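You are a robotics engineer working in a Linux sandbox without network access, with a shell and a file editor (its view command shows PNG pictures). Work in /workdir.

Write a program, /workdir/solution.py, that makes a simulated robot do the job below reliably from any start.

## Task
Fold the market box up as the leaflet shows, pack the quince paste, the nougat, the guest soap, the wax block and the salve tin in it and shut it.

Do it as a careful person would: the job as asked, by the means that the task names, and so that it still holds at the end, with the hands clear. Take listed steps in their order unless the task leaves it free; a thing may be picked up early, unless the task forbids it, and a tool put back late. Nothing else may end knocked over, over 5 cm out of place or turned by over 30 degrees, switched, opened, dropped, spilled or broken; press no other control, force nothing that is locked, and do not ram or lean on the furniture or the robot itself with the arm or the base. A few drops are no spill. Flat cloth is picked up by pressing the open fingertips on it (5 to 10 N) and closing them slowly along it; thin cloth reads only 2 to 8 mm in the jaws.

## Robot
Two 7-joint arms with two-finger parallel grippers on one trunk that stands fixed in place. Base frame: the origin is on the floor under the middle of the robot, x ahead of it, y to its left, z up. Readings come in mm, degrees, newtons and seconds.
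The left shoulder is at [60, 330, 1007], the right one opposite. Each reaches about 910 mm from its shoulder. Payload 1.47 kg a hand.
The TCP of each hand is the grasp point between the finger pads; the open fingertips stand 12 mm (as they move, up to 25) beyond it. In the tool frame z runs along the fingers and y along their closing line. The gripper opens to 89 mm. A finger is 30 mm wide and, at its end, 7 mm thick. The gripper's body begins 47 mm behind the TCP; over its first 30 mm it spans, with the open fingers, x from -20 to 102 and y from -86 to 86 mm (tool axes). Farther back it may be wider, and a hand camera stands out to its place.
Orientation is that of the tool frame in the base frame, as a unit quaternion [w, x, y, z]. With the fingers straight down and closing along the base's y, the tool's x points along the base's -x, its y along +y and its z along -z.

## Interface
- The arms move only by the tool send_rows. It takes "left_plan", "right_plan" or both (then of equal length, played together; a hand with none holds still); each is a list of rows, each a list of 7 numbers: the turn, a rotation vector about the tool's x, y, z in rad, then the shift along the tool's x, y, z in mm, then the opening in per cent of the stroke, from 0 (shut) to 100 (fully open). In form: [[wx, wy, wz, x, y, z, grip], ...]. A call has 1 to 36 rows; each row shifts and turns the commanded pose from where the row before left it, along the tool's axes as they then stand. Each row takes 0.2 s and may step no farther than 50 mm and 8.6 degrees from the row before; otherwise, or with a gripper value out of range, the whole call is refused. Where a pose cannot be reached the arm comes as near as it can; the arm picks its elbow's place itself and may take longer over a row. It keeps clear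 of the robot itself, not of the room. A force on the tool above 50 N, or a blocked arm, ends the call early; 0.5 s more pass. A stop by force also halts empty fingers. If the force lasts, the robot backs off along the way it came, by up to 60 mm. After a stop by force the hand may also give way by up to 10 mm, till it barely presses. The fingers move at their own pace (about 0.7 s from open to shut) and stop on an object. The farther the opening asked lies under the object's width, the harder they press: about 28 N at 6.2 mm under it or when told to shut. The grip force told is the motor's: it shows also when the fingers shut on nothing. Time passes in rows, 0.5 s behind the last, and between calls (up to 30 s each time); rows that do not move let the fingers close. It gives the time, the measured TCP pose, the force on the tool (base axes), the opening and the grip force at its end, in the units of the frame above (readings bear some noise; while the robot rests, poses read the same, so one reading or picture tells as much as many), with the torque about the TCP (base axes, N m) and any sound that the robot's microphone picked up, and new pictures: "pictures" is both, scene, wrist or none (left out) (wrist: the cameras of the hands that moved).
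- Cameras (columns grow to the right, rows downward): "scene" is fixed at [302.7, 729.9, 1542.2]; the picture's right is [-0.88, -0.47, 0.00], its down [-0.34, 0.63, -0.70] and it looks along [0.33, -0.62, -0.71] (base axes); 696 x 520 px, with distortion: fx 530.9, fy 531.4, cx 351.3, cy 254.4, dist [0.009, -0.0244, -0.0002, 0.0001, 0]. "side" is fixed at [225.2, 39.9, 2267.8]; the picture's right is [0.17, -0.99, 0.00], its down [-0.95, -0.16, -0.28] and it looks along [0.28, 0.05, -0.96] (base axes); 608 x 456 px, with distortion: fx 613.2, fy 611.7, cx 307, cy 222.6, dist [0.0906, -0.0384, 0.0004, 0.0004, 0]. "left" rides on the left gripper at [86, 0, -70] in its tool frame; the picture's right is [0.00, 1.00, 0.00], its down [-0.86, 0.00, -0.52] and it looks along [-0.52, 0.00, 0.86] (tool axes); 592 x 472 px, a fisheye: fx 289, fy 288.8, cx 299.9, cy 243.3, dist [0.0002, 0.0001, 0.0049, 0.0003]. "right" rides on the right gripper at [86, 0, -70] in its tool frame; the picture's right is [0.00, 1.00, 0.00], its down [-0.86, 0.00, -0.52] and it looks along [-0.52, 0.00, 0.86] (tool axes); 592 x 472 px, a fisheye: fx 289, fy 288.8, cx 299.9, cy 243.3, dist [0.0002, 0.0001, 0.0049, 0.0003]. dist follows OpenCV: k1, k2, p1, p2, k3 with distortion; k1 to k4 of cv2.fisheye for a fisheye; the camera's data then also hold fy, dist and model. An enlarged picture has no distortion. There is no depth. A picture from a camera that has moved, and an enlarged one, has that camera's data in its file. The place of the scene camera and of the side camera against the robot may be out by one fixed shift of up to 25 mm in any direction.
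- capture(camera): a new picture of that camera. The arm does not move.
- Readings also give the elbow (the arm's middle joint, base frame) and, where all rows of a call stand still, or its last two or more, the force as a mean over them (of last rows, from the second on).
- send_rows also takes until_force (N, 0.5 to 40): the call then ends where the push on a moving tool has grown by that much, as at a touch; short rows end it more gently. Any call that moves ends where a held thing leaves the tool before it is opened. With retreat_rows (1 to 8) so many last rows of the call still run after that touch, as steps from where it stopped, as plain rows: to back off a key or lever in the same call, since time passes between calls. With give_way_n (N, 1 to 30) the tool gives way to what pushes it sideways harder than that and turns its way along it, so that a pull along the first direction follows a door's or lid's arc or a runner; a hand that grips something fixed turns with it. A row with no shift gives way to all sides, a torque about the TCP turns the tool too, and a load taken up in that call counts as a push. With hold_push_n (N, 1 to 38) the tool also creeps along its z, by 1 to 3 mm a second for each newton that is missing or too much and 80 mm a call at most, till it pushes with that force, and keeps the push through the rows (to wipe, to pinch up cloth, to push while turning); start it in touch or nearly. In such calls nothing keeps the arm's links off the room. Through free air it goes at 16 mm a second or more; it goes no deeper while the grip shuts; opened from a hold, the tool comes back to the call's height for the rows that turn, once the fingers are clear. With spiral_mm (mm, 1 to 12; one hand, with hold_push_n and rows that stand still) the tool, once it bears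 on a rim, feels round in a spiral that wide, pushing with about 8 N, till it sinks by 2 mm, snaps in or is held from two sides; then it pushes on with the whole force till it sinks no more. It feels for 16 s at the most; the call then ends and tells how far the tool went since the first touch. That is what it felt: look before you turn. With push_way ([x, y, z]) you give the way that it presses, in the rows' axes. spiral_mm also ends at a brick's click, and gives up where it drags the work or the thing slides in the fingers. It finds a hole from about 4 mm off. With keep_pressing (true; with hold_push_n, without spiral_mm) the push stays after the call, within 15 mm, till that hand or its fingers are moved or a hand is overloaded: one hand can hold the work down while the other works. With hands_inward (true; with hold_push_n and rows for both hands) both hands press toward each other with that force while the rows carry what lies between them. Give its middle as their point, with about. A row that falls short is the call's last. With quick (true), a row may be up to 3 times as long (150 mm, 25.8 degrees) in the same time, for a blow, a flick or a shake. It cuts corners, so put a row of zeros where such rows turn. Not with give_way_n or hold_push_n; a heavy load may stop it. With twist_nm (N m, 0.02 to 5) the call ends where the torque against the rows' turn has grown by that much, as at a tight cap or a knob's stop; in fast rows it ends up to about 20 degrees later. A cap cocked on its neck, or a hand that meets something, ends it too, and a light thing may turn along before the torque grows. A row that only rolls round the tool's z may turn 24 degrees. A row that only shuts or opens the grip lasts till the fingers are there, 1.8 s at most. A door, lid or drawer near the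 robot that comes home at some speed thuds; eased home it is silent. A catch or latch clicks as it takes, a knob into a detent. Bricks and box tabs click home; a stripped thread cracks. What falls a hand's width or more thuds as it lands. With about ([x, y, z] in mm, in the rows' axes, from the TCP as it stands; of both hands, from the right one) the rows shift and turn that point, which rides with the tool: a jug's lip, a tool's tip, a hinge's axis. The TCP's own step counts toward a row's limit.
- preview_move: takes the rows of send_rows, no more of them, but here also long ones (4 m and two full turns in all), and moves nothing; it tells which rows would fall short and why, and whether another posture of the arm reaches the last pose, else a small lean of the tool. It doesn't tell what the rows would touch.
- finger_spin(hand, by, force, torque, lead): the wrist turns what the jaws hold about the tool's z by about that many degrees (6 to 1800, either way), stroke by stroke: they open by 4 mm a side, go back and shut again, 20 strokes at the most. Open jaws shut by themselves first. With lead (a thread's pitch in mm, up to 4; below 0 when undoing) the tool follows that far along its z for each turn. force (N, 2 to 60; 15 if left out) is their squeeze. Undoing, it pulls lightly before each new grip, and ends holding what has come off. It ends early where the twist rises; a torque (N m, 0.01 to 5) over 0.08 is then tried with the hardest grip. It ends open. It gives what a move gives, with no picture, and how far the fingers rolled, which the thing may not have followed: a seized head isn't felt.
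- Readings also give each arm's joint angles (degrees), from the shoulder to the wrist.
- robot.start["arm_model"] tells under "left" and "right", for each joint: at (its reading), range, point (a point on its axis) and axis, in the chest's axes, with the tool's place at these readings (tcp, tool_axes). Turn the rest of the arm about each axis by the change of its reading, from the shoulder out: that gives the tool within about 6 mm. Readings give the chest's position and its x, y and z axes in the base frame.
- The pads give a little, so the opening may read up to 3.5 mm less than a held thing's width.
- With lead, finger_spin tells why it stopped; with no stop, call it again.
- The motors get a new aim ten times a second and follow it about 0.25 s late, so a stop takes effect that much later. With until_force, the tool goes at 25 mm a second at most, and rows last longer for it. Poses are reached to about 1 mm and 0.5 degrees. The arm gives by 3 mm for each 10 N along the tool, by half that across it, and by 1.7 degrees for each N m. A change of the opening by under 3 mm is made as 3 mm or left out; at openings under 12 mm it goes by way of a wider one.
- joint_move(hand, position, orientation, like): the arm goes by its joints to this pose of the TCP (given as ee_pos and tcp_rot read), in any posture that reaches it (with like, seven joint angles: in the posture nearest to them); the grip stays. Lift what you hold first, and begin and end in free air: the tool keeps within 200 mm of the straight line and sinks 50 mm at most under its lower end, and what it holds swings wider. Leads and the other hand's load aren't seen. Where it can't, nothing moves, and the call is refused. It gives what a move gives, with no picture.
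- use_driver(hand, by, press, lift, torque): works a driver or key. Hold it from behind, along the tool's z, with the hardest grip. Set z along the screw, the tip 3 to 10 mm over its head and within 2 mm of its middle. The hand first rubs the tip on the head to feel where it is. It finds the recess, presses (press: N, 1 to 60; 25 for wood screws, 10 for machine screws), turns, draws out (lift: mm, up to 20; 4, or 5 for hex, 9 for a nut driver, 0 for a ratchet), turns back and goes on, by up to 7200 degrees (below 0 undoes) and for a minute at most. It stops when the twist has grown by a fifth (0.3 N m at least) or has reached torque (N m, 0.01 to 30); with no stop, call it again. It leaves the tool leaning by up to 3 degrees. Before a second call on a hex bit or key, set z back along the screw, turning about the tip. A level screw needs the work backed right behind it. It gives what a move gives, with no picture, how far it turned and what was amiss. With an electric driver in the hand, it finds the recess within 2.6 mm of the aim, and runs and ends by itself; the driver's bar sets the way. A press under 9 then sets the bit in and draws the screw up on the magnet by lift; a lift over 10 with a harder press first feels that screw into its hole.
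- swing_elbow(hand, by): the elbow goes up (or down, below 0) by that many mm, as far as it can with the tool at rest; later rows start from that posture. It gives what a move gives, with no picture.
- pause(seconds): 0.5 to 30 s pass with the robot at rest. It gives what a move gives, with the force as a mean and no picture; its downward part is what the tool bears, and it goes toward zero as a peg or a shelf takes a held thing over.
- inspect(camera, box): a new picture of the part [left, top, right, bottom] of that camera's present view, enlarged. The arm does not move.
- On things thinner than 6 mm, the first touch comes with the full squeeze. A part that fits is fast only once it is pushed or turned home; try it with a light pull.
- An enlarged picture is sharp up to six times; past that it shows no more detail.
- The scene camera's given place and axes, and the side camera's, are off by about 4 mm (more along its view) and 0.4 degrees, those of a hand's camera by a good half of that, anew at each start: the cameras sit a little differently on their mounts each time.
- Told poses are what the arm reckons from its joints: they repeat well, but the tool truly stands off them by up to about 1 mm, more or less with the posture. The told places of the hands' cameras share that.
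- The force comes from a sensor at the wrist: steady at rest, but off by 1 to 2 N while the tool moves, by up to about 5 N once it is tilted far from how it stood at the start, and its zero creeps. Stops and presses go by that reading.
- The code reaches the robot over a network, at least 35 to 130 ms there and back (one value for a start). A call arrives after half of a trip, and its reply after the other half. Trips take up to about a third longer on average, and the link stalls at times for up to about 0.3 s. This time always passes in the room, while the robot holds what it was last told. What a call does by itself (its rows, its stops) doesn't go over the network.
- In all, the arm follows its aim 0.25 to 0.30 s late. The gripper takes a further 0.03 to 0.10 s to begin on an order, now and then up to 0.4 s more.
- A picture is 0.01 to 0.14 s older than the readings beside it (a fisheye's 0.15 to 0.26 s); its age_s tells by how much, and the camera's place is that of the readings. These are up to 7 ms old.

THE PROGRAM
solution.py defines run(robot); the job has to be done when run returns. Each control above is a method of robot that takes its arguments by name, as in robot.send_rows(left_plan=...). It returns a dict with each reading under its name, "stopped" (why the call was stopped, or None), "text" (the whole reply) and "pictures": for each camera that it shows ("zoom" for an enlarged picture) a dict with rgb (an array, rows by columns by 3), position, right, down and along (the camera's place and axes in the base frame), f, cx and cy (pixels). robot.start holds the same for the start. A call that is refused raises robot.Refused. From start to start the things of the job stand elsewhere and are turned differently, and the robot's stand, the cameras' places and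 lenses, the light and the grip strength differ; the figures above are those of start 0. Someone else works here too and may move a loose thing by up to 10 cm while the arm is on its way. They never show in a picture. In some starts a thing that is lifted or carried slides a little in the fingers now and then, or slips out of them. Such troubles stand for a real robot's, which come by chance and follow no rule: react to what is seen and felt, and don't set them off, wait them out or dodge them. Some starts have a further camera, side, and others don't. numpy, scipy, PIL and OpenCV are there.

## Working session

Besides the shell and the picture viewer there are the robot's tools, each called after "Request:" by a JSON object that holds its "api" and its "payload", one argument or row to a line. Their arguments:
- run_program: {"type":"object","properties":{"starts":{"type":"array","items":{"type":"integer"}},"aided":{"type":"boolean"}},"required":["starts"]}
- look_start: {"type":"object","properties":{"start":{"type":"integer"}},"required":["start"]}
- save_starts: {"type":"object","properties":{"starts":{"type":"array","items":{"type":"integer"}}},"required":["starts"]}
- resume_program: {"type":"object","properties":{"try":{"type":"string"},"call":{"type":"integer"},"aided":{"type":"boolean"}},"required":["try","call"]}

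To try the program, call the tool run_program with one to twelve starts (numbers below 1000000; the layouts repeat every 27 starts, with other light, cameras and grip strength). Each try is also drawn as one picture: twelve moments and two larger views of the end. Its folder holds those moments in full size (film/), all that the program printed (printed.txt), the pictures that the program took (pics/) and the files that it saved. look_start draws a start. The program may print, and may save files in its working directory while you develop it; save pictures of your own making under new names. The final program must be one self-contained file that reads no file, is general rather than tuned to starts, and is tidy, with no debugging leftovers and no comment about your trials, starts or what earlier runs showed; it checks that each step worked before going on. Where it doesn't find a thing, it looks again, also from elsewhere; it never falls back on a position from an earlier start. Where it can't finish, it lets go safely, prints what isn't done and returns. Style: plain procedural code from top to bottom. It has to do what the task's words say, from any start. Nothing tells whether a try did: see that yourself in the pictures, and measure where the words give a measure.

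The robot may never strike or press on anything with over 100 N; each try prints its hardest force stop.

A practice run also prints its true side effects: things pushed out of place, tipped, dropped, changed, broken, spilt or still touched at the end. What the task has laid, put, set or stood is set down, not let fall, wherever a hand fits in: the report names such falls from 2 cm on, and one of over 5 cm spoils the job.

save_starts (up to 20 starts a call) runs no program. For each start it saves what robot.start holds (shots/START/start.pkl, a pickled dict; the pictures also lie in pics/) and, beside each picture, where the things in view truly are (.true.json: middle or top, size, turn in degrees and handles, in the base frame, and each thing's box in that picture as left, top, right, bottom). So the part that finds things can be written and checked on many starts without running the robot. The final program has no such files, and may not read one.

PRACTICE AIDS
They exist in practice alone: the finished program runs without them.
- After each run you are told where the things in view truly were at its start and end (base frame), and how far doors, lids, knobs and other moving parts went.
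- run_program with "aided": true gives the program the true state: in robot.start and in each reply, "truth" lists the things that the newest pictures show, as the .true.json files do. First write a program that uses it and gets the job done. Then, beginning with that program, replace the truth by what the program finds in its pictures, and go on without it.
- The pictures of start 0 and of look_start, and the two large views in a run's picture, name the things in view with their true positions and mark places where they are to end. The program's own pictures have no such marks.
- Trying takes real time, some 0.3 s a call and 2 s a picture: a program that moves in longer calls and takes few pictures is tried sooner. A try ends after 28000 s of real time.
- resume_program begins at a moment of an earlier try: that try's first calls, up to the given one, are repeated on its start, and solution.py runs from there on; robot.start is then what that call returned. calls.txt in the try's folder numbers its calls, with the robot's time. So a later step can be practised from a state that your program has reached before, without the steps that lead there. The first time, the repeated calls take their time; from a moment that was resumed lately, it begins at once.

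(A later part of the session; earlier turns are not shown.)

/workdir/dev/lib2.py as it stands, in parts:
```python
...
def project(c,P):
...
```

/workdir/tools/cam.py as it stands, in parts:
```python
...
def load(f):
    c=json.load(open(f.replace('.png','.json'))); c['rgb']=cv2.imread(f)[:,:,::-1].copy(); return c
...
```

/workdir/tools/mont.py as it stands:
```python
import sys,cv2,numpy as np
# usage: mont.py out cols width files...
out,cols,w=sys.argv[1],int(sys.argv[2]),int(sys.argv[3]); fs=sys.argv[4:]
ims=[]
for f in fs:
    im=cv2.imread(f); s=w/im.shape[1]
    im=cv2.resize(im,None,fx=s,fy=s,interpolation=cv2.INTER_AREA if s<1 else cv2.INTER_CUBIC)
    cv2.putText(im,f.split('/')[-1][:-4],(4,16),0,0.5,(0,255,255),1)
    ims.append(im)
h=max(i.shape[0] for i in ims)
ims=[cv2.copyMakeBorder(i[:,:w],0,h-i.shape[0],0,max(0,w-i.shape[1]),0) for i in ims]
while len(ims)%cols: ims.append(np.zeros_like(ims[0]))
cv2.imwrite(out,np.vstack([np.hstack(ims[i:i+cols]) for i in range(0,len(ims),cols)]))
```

View /workdir/view/a.png

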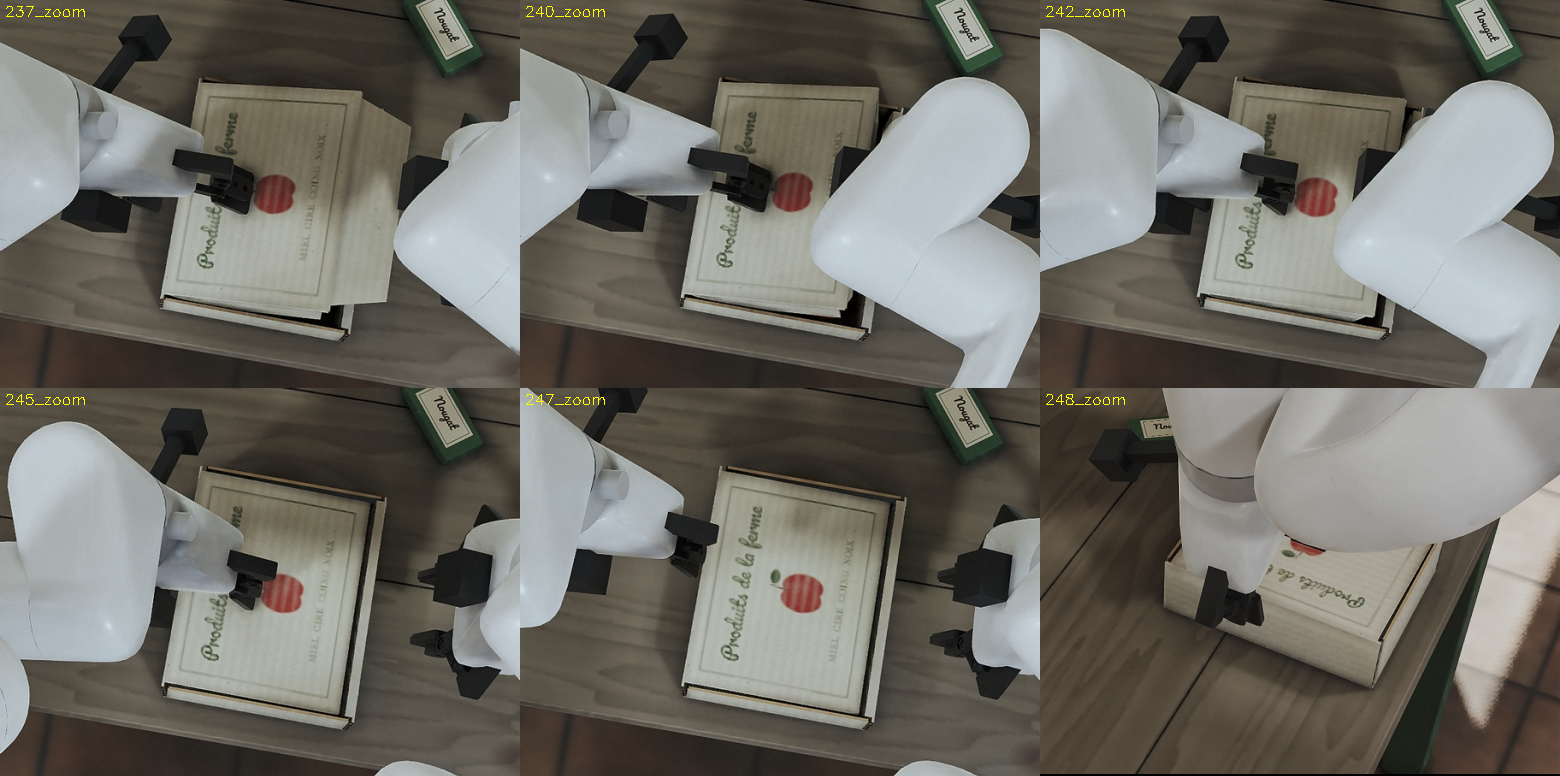

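```bash
cd /workdir; python3 - <<'EOF'
import json,pickle,numpy as np,glob
for s in range(27):
    T={}
    for f in glob.glob(f'shots/{s}/pics/*.true.json'):
        for t in json.load(open(f))['things']: T[t['name']]=t
    st=pickle.load(open(f'shots/{s}/start.pkl','rb'))
    b=T['market box']
    print(s,b['centre'],b['yaw'],max(abs(t.get('now',0)) for t in T.values()),' '.join('%s(%d,%d)'%(n[0] if n[0]!='g' else 'o',*T[n]['centre'][:2]) for n in ('quince paste','nougat','guest soap','wax block','salve tin') if n in T),'side' in st['pictures'],np.round(st['left_ee_pos']).astype(int).tolist(),np.round(st['right_ee_pos']).astype(int).tolist(),st['chest position'][2],[ (T[n]['centre'],T[n]['yaw']) for n in T if 'leaf' in n])
EOF
python3 tools/mont.py view/a.png 6 300 $(for s in $(seq 0 29); do echo shots/$s/pics/000_scene.png; done)
```

```text
0 [598.0, 13.0, 741.0] -31.0 0 q(572,-224) n(752,-178) o(674,-334) w(673,368) s(662,502) True [438, 152, 1033] [450, -670, 1022] 1007.0 []
1 [585.0, 69.0, 741.0] -15.0 0 q(573,-157) n(709,-175) o(467,-119) w(617,461) s(523,412) True [464, 330, 1035] [445, -127, 999] 1007.2 []
2 [583.0, 140.0, 741.0] 143.0 0 q(482,-309) n(602,-261) o(681,-291) w(498,378) s(556,549) True [469, 312, 1044] [439, -147, 1032] 1006.9 []
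3 [601.0, 20.0, 741.0] 21.0 0 q(695,-334) n(876,-128) o(528,-212) w(602,415) s(563,552) True [429, 174, 1031] [448, -115, 1012] 1006.8 []
4 [500.0, 12.0, 741.0] -22.0 0 q(724,-295) n(466,-339) o(578,-221) w(705,308) s(568,497) True [418, 198, 1019] [426, -180, 1024] 1007.1 []
5 [501.0, -54.0, 741.0] 16.0 0 q(456,-297) n(710,-278) o(573,-356) w(656,241) s(584,390) True [480, 156, 973] [404, -224, 1081] 1006.9 []
6 [656.0, 75.0, 741.0] 27.0 0 q(580,-202) n(747,-216) o(660,-256) w(583,445) s(841,452) True [449, 232, 1063] [374, -579, 1080] 1006.9 []
7 [547.0, -26.0, 741.0] 3.0 0 q(521,-247) n(488,-377) o(788,-285) w(562,324) s(573,409) True [484, 227, 976] [600, -284, 976] 1007.0 []
8 [675.0, 152.0, 741.0] 41.0 0 q(539,-154) n(671,-293) o(830,-161) w(555,451) s(670,522) True [393, 244, 1083] [638, -183, 972] 1007.1 []
9 [629.0, 61.0, 741.0] 12.0 0 q(844,-217) n(632,-215) o(762,-254) w(677,453) s(782,305) True [407, 221, 1075] [451, -667, 998] 1007.0 []
10 [639.0, -112.0, 741.0] -3.0 0 q(496,-286) n(603,-422) o(598,-340) w(639,272) s(524,319) True [440, 141, 1002] [470, -349, 1052] 1006.9 []
11 [490.0, -111.0, 741.0] 12.0 0 q(719,-424) n(677,-297) o(630,-427) w(499,371) s(502,265) True [635, 204, 976] [369, -279, 1081] 1007.1 [([856.0, 14.0, 873.0], -90.0)]
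12 [653.0, 74.0, 741.0] 31.0 0 q(563,-210) n(693,-190) o(697,-341) w(899,391) s(586,478) True [428, 176, 1001] [445, -128, 1025] 1007.0 []
13 [608.0, 203.0, 741.0] -160.0 0 q(596,-115) n(637,-267) o(739,-149) w(732,422) s(575,580) True [508, 425, 1023] [384, -80, 1067] 1007.1 []
14 [589.0, 50.0, 741.0] -12.0 0 q(669,-251) n(545,-330) o(769,-348) w(784,370) s(639,387) True [354, 602, 1017] [352, -604, 1069] 1006.9 []
15 [636.0, 13.0, 741.0] -9.0 0 q(613,-247) n(833,-278) o(782,-146) w(539,431) s(747,363) True [467, 178, 973] [433, -163, 1005] 1007.0 []
16 [594.0, -73.0, 741.0] -24.0 0 q(839,-330) n(530,-299) o(677,-277) w(535,409) s(719,276) True [579, 230, 978] [499, -231, 993] 1007.1 []
17 [629.0, 45.0, 741.0] -3.0 0 q(658,-265) n(710,-386) o(869,-343) w(700,416) s(849,282) True [441, 143, 1011] [345, -611, 1075] 1007.0 []
18 [638.0, -48.0, 741.0] 23.0 0 q(481,-328) n(750,-278) o(584,-288) w(494,294) s(769,340) True [451, 104, 1038] [419, -196, 1021] 1006.9 []
19 [621.0, -9.0, 741.0] 26.0 0 q(510,-193) n(686,-346) o(569,-293) w(625,350) s(791,230) True [446, 124, 1030] [336, -620, 974] 1006.9 []
20 [619.0, -78.0, 741.0] 4.0 0 q(655,-290) n(726,-388) o(780,-294) w(674,285) s(833,276) True [476, 636, 986] [320, -635, 1071] 1007.0 []
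21 [627.0, -2.0, 741.0] 7.0 0 q(481,-327) n(467,-208) o(733,-286) w(436,228) s(486,382) True [432, 166, 1072] [439, -267, 1002] 1007.0 []
22 [579.0, -10.0, 741.0] -36.0 0 q(622,-434) n(560,-324) o(656,-347) w(504,235) s(640,364) True [449, 113, 1052] [400, -234, 1082] 1007.1 []
23 [618.0, 95.0, 741.0] 23.0 0 q(576,-149) n(509,-261) o(778,-129) w(619,484) s(779,349) True [412, 210, 1075] [619, -232, 987] 1007.0 []
24 [566.0, -119.0, 741.0] 24.0 0 q(455,-293) n(531,-404) o(776,-381) w(569,231) s(642,333) True [449, 111, 995] [464, -291, 1024] 1006.9 []
25 [588.0, 154.0, 741.0] -158.0 0 q(433,-95) n(447,-215) o(691,-235) w(737,335) s(519,494) True [389, 250, 1082] [440, -146, 994] 1007.1 []
26 [588.0, -37.0, 741.0] -31.0 0 q(570,-400) n(561,-321) o(671,-306) w(595,292) s(498,278) True [443, 134, 997] [412, -213, 1081] 1007.1 []
```

View /workdir/view/a.png

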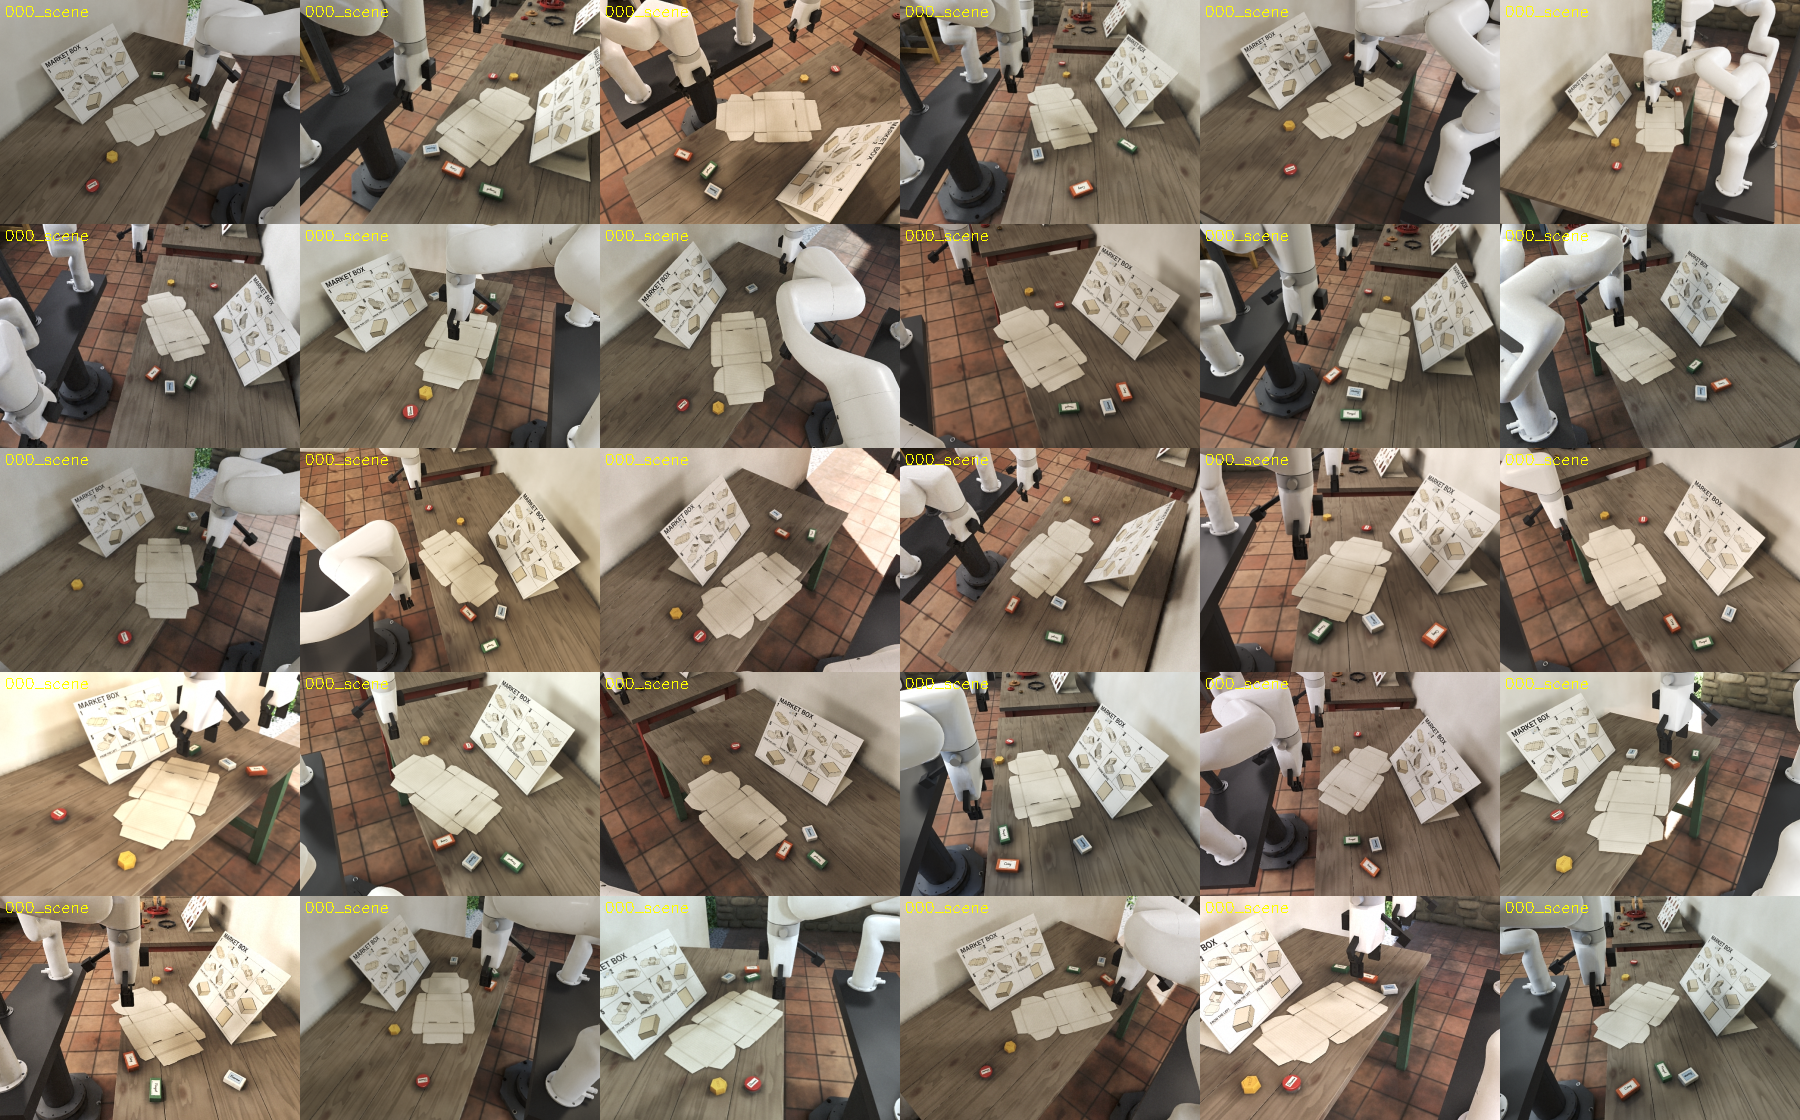

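```bash
cd /workdir; python3 tools/mont.py view/a.png 6 320 $(for s in 1 2 5 8 11 12 18 20 21 24 25 28; do echo shots/$s/pics/000_left.png shots/$s/pics/000_right.png; done); python3 -c "
import pickle
s=pickle.load(open('shots/1/start.pkl','rb'))
print(s.keys()); print({k:v for k,v in s['pictures']['left'].items() if k!='rgb'}); print(s['arm_model'])"
```

```text
dict_keys(['stopped', 'text', 't', 'left_ee_pos', 'left_tcp_rot', 'left_force', 'left_ft_torque', 'left_finger_gap', 'left_gripper_force', 'left_joint angles', 'left_elbow', 'right_ee_pos', 'right_tcp_rot', 'right_force', 'right_ft_torque', 'right_finger_gap', 'right_gripper_force', 'right_joint angles', 'right_elbow', 'chest position', 'chest axes', 'pictures', 'arm_model'])
{'position': array([ 378.8,  330.6, 1105.8]), 'right': array([0.0011, 1.    , 0.0011]), 'down': array([ 0.8558, -0.0014,  0.5173]), 'along': array([ 5.173e-01,  4.000e-04, -8.558e-01]), 'f': 289.0, 'cx': 299.9, 'cy': 243.3, 'fy': 288.8, 'dist': array([0.0002, 0.0001, 0.0049, 0.0003]), 'model': 'fisheye', 'age_s': 0.162}
{'left': {'at': [70.92, -31.3, -56.9, 119.37, -26.26, 80.18, -156.96], 'range': [[-175.0, 175.0], [-116.0, 118.0], [-175.0, 175.0], [-3.0, 181.0], [-175.0, 175.0], [-95.0, 178.0], [-175.0, 175.0]], 'point': [[60.0, 330.0, 0.0], [60.0, 330.0, 0.0], [10.2, 473.9, 250.4], [59.8, 465.1, 265.2], [394.6, 359.5, 274.9], [394.6, 359.5, 274.9], [464.4, 329.8, 177.8]], 'axis': [[0.0, 0.0, -1.0], [0.9451, 0.3268, 0.0], [0.1698, -0.491, -0.8544], [0.2822, 0.8549, -0.4352], [-0.9061, 0.3866, 0.1718], [0.3925, 0.9197, 0.0008], [0.0008, -0.0012, 1.0]], 'slides': [False, False, False, False, False, False, False], 'tcp': [464.3, 330.0, 28.0], 'tool_axes': [[-1.0, 0.0012, 0.0008], [0.0012, 1.0, 0.0012], [-0.0008, 0.0012, -1.0]]}, 'right': {'at':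 [41.87, -7.8, -13.29, 119.94, -1.95, 67.66, -150.56], 'range': [[-175.0, 175.0], [-116.0, 118.0], [-175.0, 175.0], [-3.0, 181.0], [-175.0, 175.0], [-95.0, 178.0], [-175.0, 175.0]], 'point': [[60.0, -330.0, 0.0], [60.0, -330.0, 0.0], [30.4, -356.6, 290.3], [76.1, -331.8, 297.2], [378.9, -163.9, 238.7], [378.9, -163.9, 238.7], [445.2, -126.5, 141.7]], 'axis': [[0.0, 0.0, 1.0], [-0.6675, 0.7446, 0.0], [-0.1011, -0.0906, 0.9907], [-0.48, 0.8767, 0.0312], [0.8056, 0.4546, -0.38], [-0.4916, 0.8708, -0.0003], [0.0003, -0.0002, -1.0]], 'slides': [False, False, False, False, False, False, False], 'tcp': [445.2, -126.5, -8.1], 'tool_axes': [[-1.0, 0.0, -0.0003], [0.0, 1.0, -0.0002], [0.0003, -0.0002, -1.0]]}}
```

View /workdir/view/a.png

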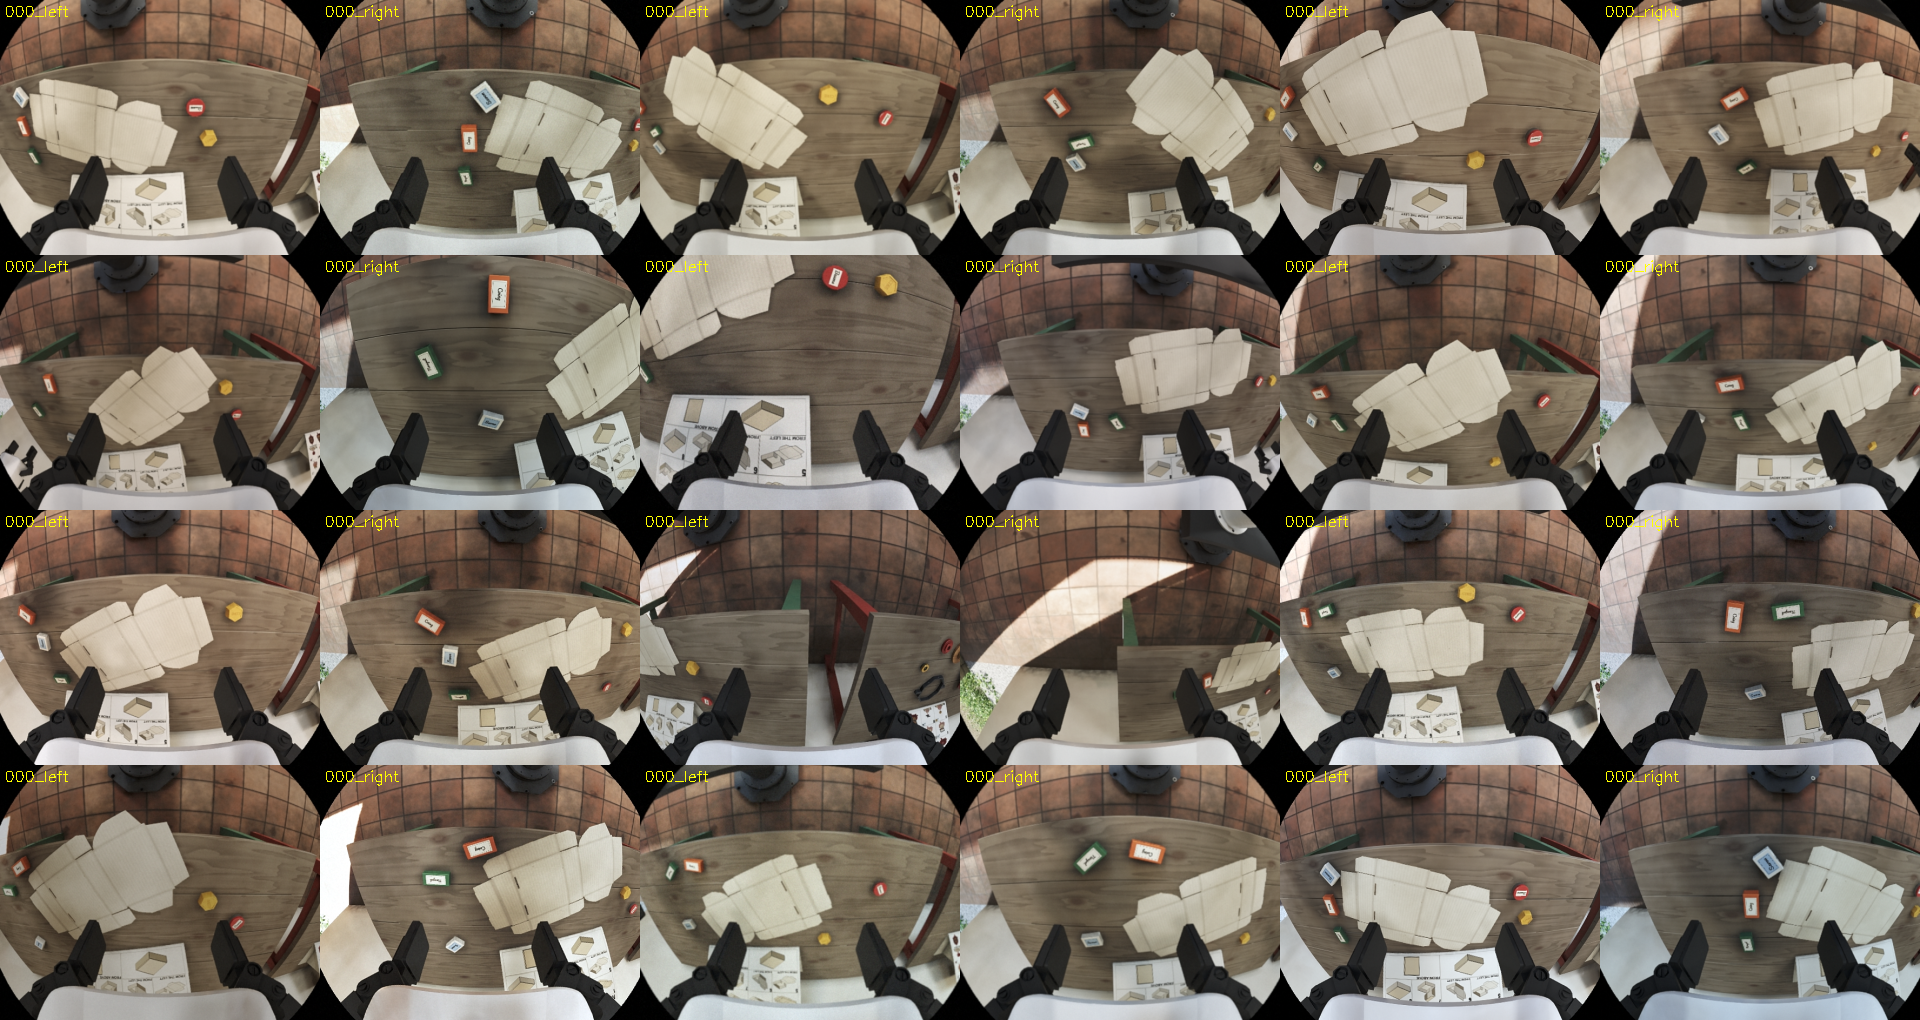

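```bash
mkdir -p /workdir/src && cd /workdir && cat > tools/t1.py <<'EOF'
import sys,pickle,json,glob,numpy as np,cv2
sys.path.insert(0,'tools'); from cam import project
def truth(s):
    T={}
    for f in glob.glob(f'shots/{s}/pics/*.true.json'):
        for t in json.load(open(f))['things']: T[t['name']]=t
    return T
def at(c,P):
    uv=project(c,P); u,v=np.round(uv).astype(int)
    if not(5<u<587 and 5<v<280) or np.hypot(u-296,v-236)>280: return None
    return np.median(c['rgb'][v-1:v+2,u-1:u+2].reshape(-1,3),0)+1
out={}
for s in range(40):
    st=pickle.load(open(f'shots/{s}/start.pkl','rb')); T=truth(s)
    for h in ('left','right'):
        c=st['pictures'][h]
        b=T['market box']; a=np.radians(b['yaw']); R=np.array([[np.cos(a),-np.sin(a),0],[np.sin(a),np.cos(a),0],[0,0,1]])
        pts=[at(c,[x,y,740]) for x in range(540,760,20) for y in range(-450,560,20) if max(abs((R.T@(np.array([x,y,741])-b['centre']))[0])-150,abs((R.T@(np.array([x,y,741])-b['centre']))[1]-60)-250)>0]
        pts=np.array([p for p in pts if p is not None])
        if len(pts)<20: continue
        ref=np.median(pts,0)
        def add(n,p):
            if p is not None:
                l=np.log(p/ref); out.setdefault(n,[]).append([l[1],l[0]-l[1],l[1]-l[2]])
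        for p in pts: add('table',p)
        out.setdefault('ref',[]).append([np.log(ref[1]),np.log(ref[0]/ref[1]),np.log(ref[1]/ref[2])])
        for x in range(200,320,30):
            for y in range(-300,300,30): add('floor',at(c,[x,y,740]))
        for x in (-110,0,110):
            for y in (-100,0,50,200): add('card',at(c,b['centre']+R@[x,y,0]))
        for n,offs in (('quince paste',[(31,0),(-31,0)]),('nougat',[(31,0),(-31,0)]),('guest soap',[(24,0),(-24,0)]),('wax block',[(15,0),(-15,0)]),('salve tin',[(0,16),(0,-16)])):
            if n not in T: continue
            t=T[n]; a=np.radians(t['yaw']); Q=np.array([[np.cos(a),-np.sin(a),0],[np.sin(a),np.cos(a),0],[0,0,1]])
            for o in offs: add(n,at(c,t['centre']+Q@[*o,10]))
            if n=='guest soap': add('label',at(c,t['centre']+Q@[0,9,10])); add('label',at(c,t['centre']+Q@[0,-9,10]))
for n,v in out.items():
    v=np.array(v); print('%-13s'%n,len(v),*[np.round(np.percentile(v[:,i],[2,20,50,80,98]),2) for i in range(3)])
EOF
python3 tools/t1.py
```

```text
table         10486 [-0.56 -0.17  0.    0.13  0.64] [-0.16 -0.02 -0.01  0.01  0.35] [-0.13 -0.03 -0.01  0.01  0.23]
ref           77 [4.23 4.43 4.56 4.69 4.78] [0.08 0.11 0.14 0.16 0.21] [0.13 0.16 0.19 0.23 0.27]
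floor         2154 [-1.32 -0.66 -0.16  0.13  0.41] [-0.19 -0.1   0.1   0.16  0.22] [-0.28 -0.16 -0.01  0.02  0.06]
card          554 [0.44 0.61 0.7  0.8  0.93] [-0.14 -0.12 -0.1  -0.08 -0.06] [-0.16 -0.13 -0.1  -0.08 -0.03]
quince paste  97 [-0.56 -0.23 -0.1   0.14  0.53] [0.04 0.32 0.5  0.57 0.64] [-0.05  0.09  0.21  0.27  0.33]
guest soap    51 [0.3  0.57 0.66 0.81 0.93] [-0.2  -0.15 -0.12 -0.11 -0.07] [-0.22 -0.17 -0.15 -0.13 -0.08]
label         51 [0.25 0.41 0.51 0.69 0.74] [-0.3  -0.24 -0.23 -0.21 -0.14] [-0.31 -0.26 -0.24 -0.23 -0.17]
wax block     66 [0.23 0.48 0.56 0.64 0.83] [-0.03  0.01  0.02  0.06  0.11] [0.39 0.47 0.52 0.58 0.65]
salve tin     60 [-0.5  -0.42 -0.34 -0.17  0.12] [0.23 0.61 0.78 0.84 0.91] [-0.12 -0.1  -0.09 -0.05 -0.03]
nougat        59 [-0.36 -0.15  0.07  0.19  0.51] [-0.53 -0.52 -0.48 -0.31 -0.14] [-0.06  0.1   0.13  0.17  0.22]
```

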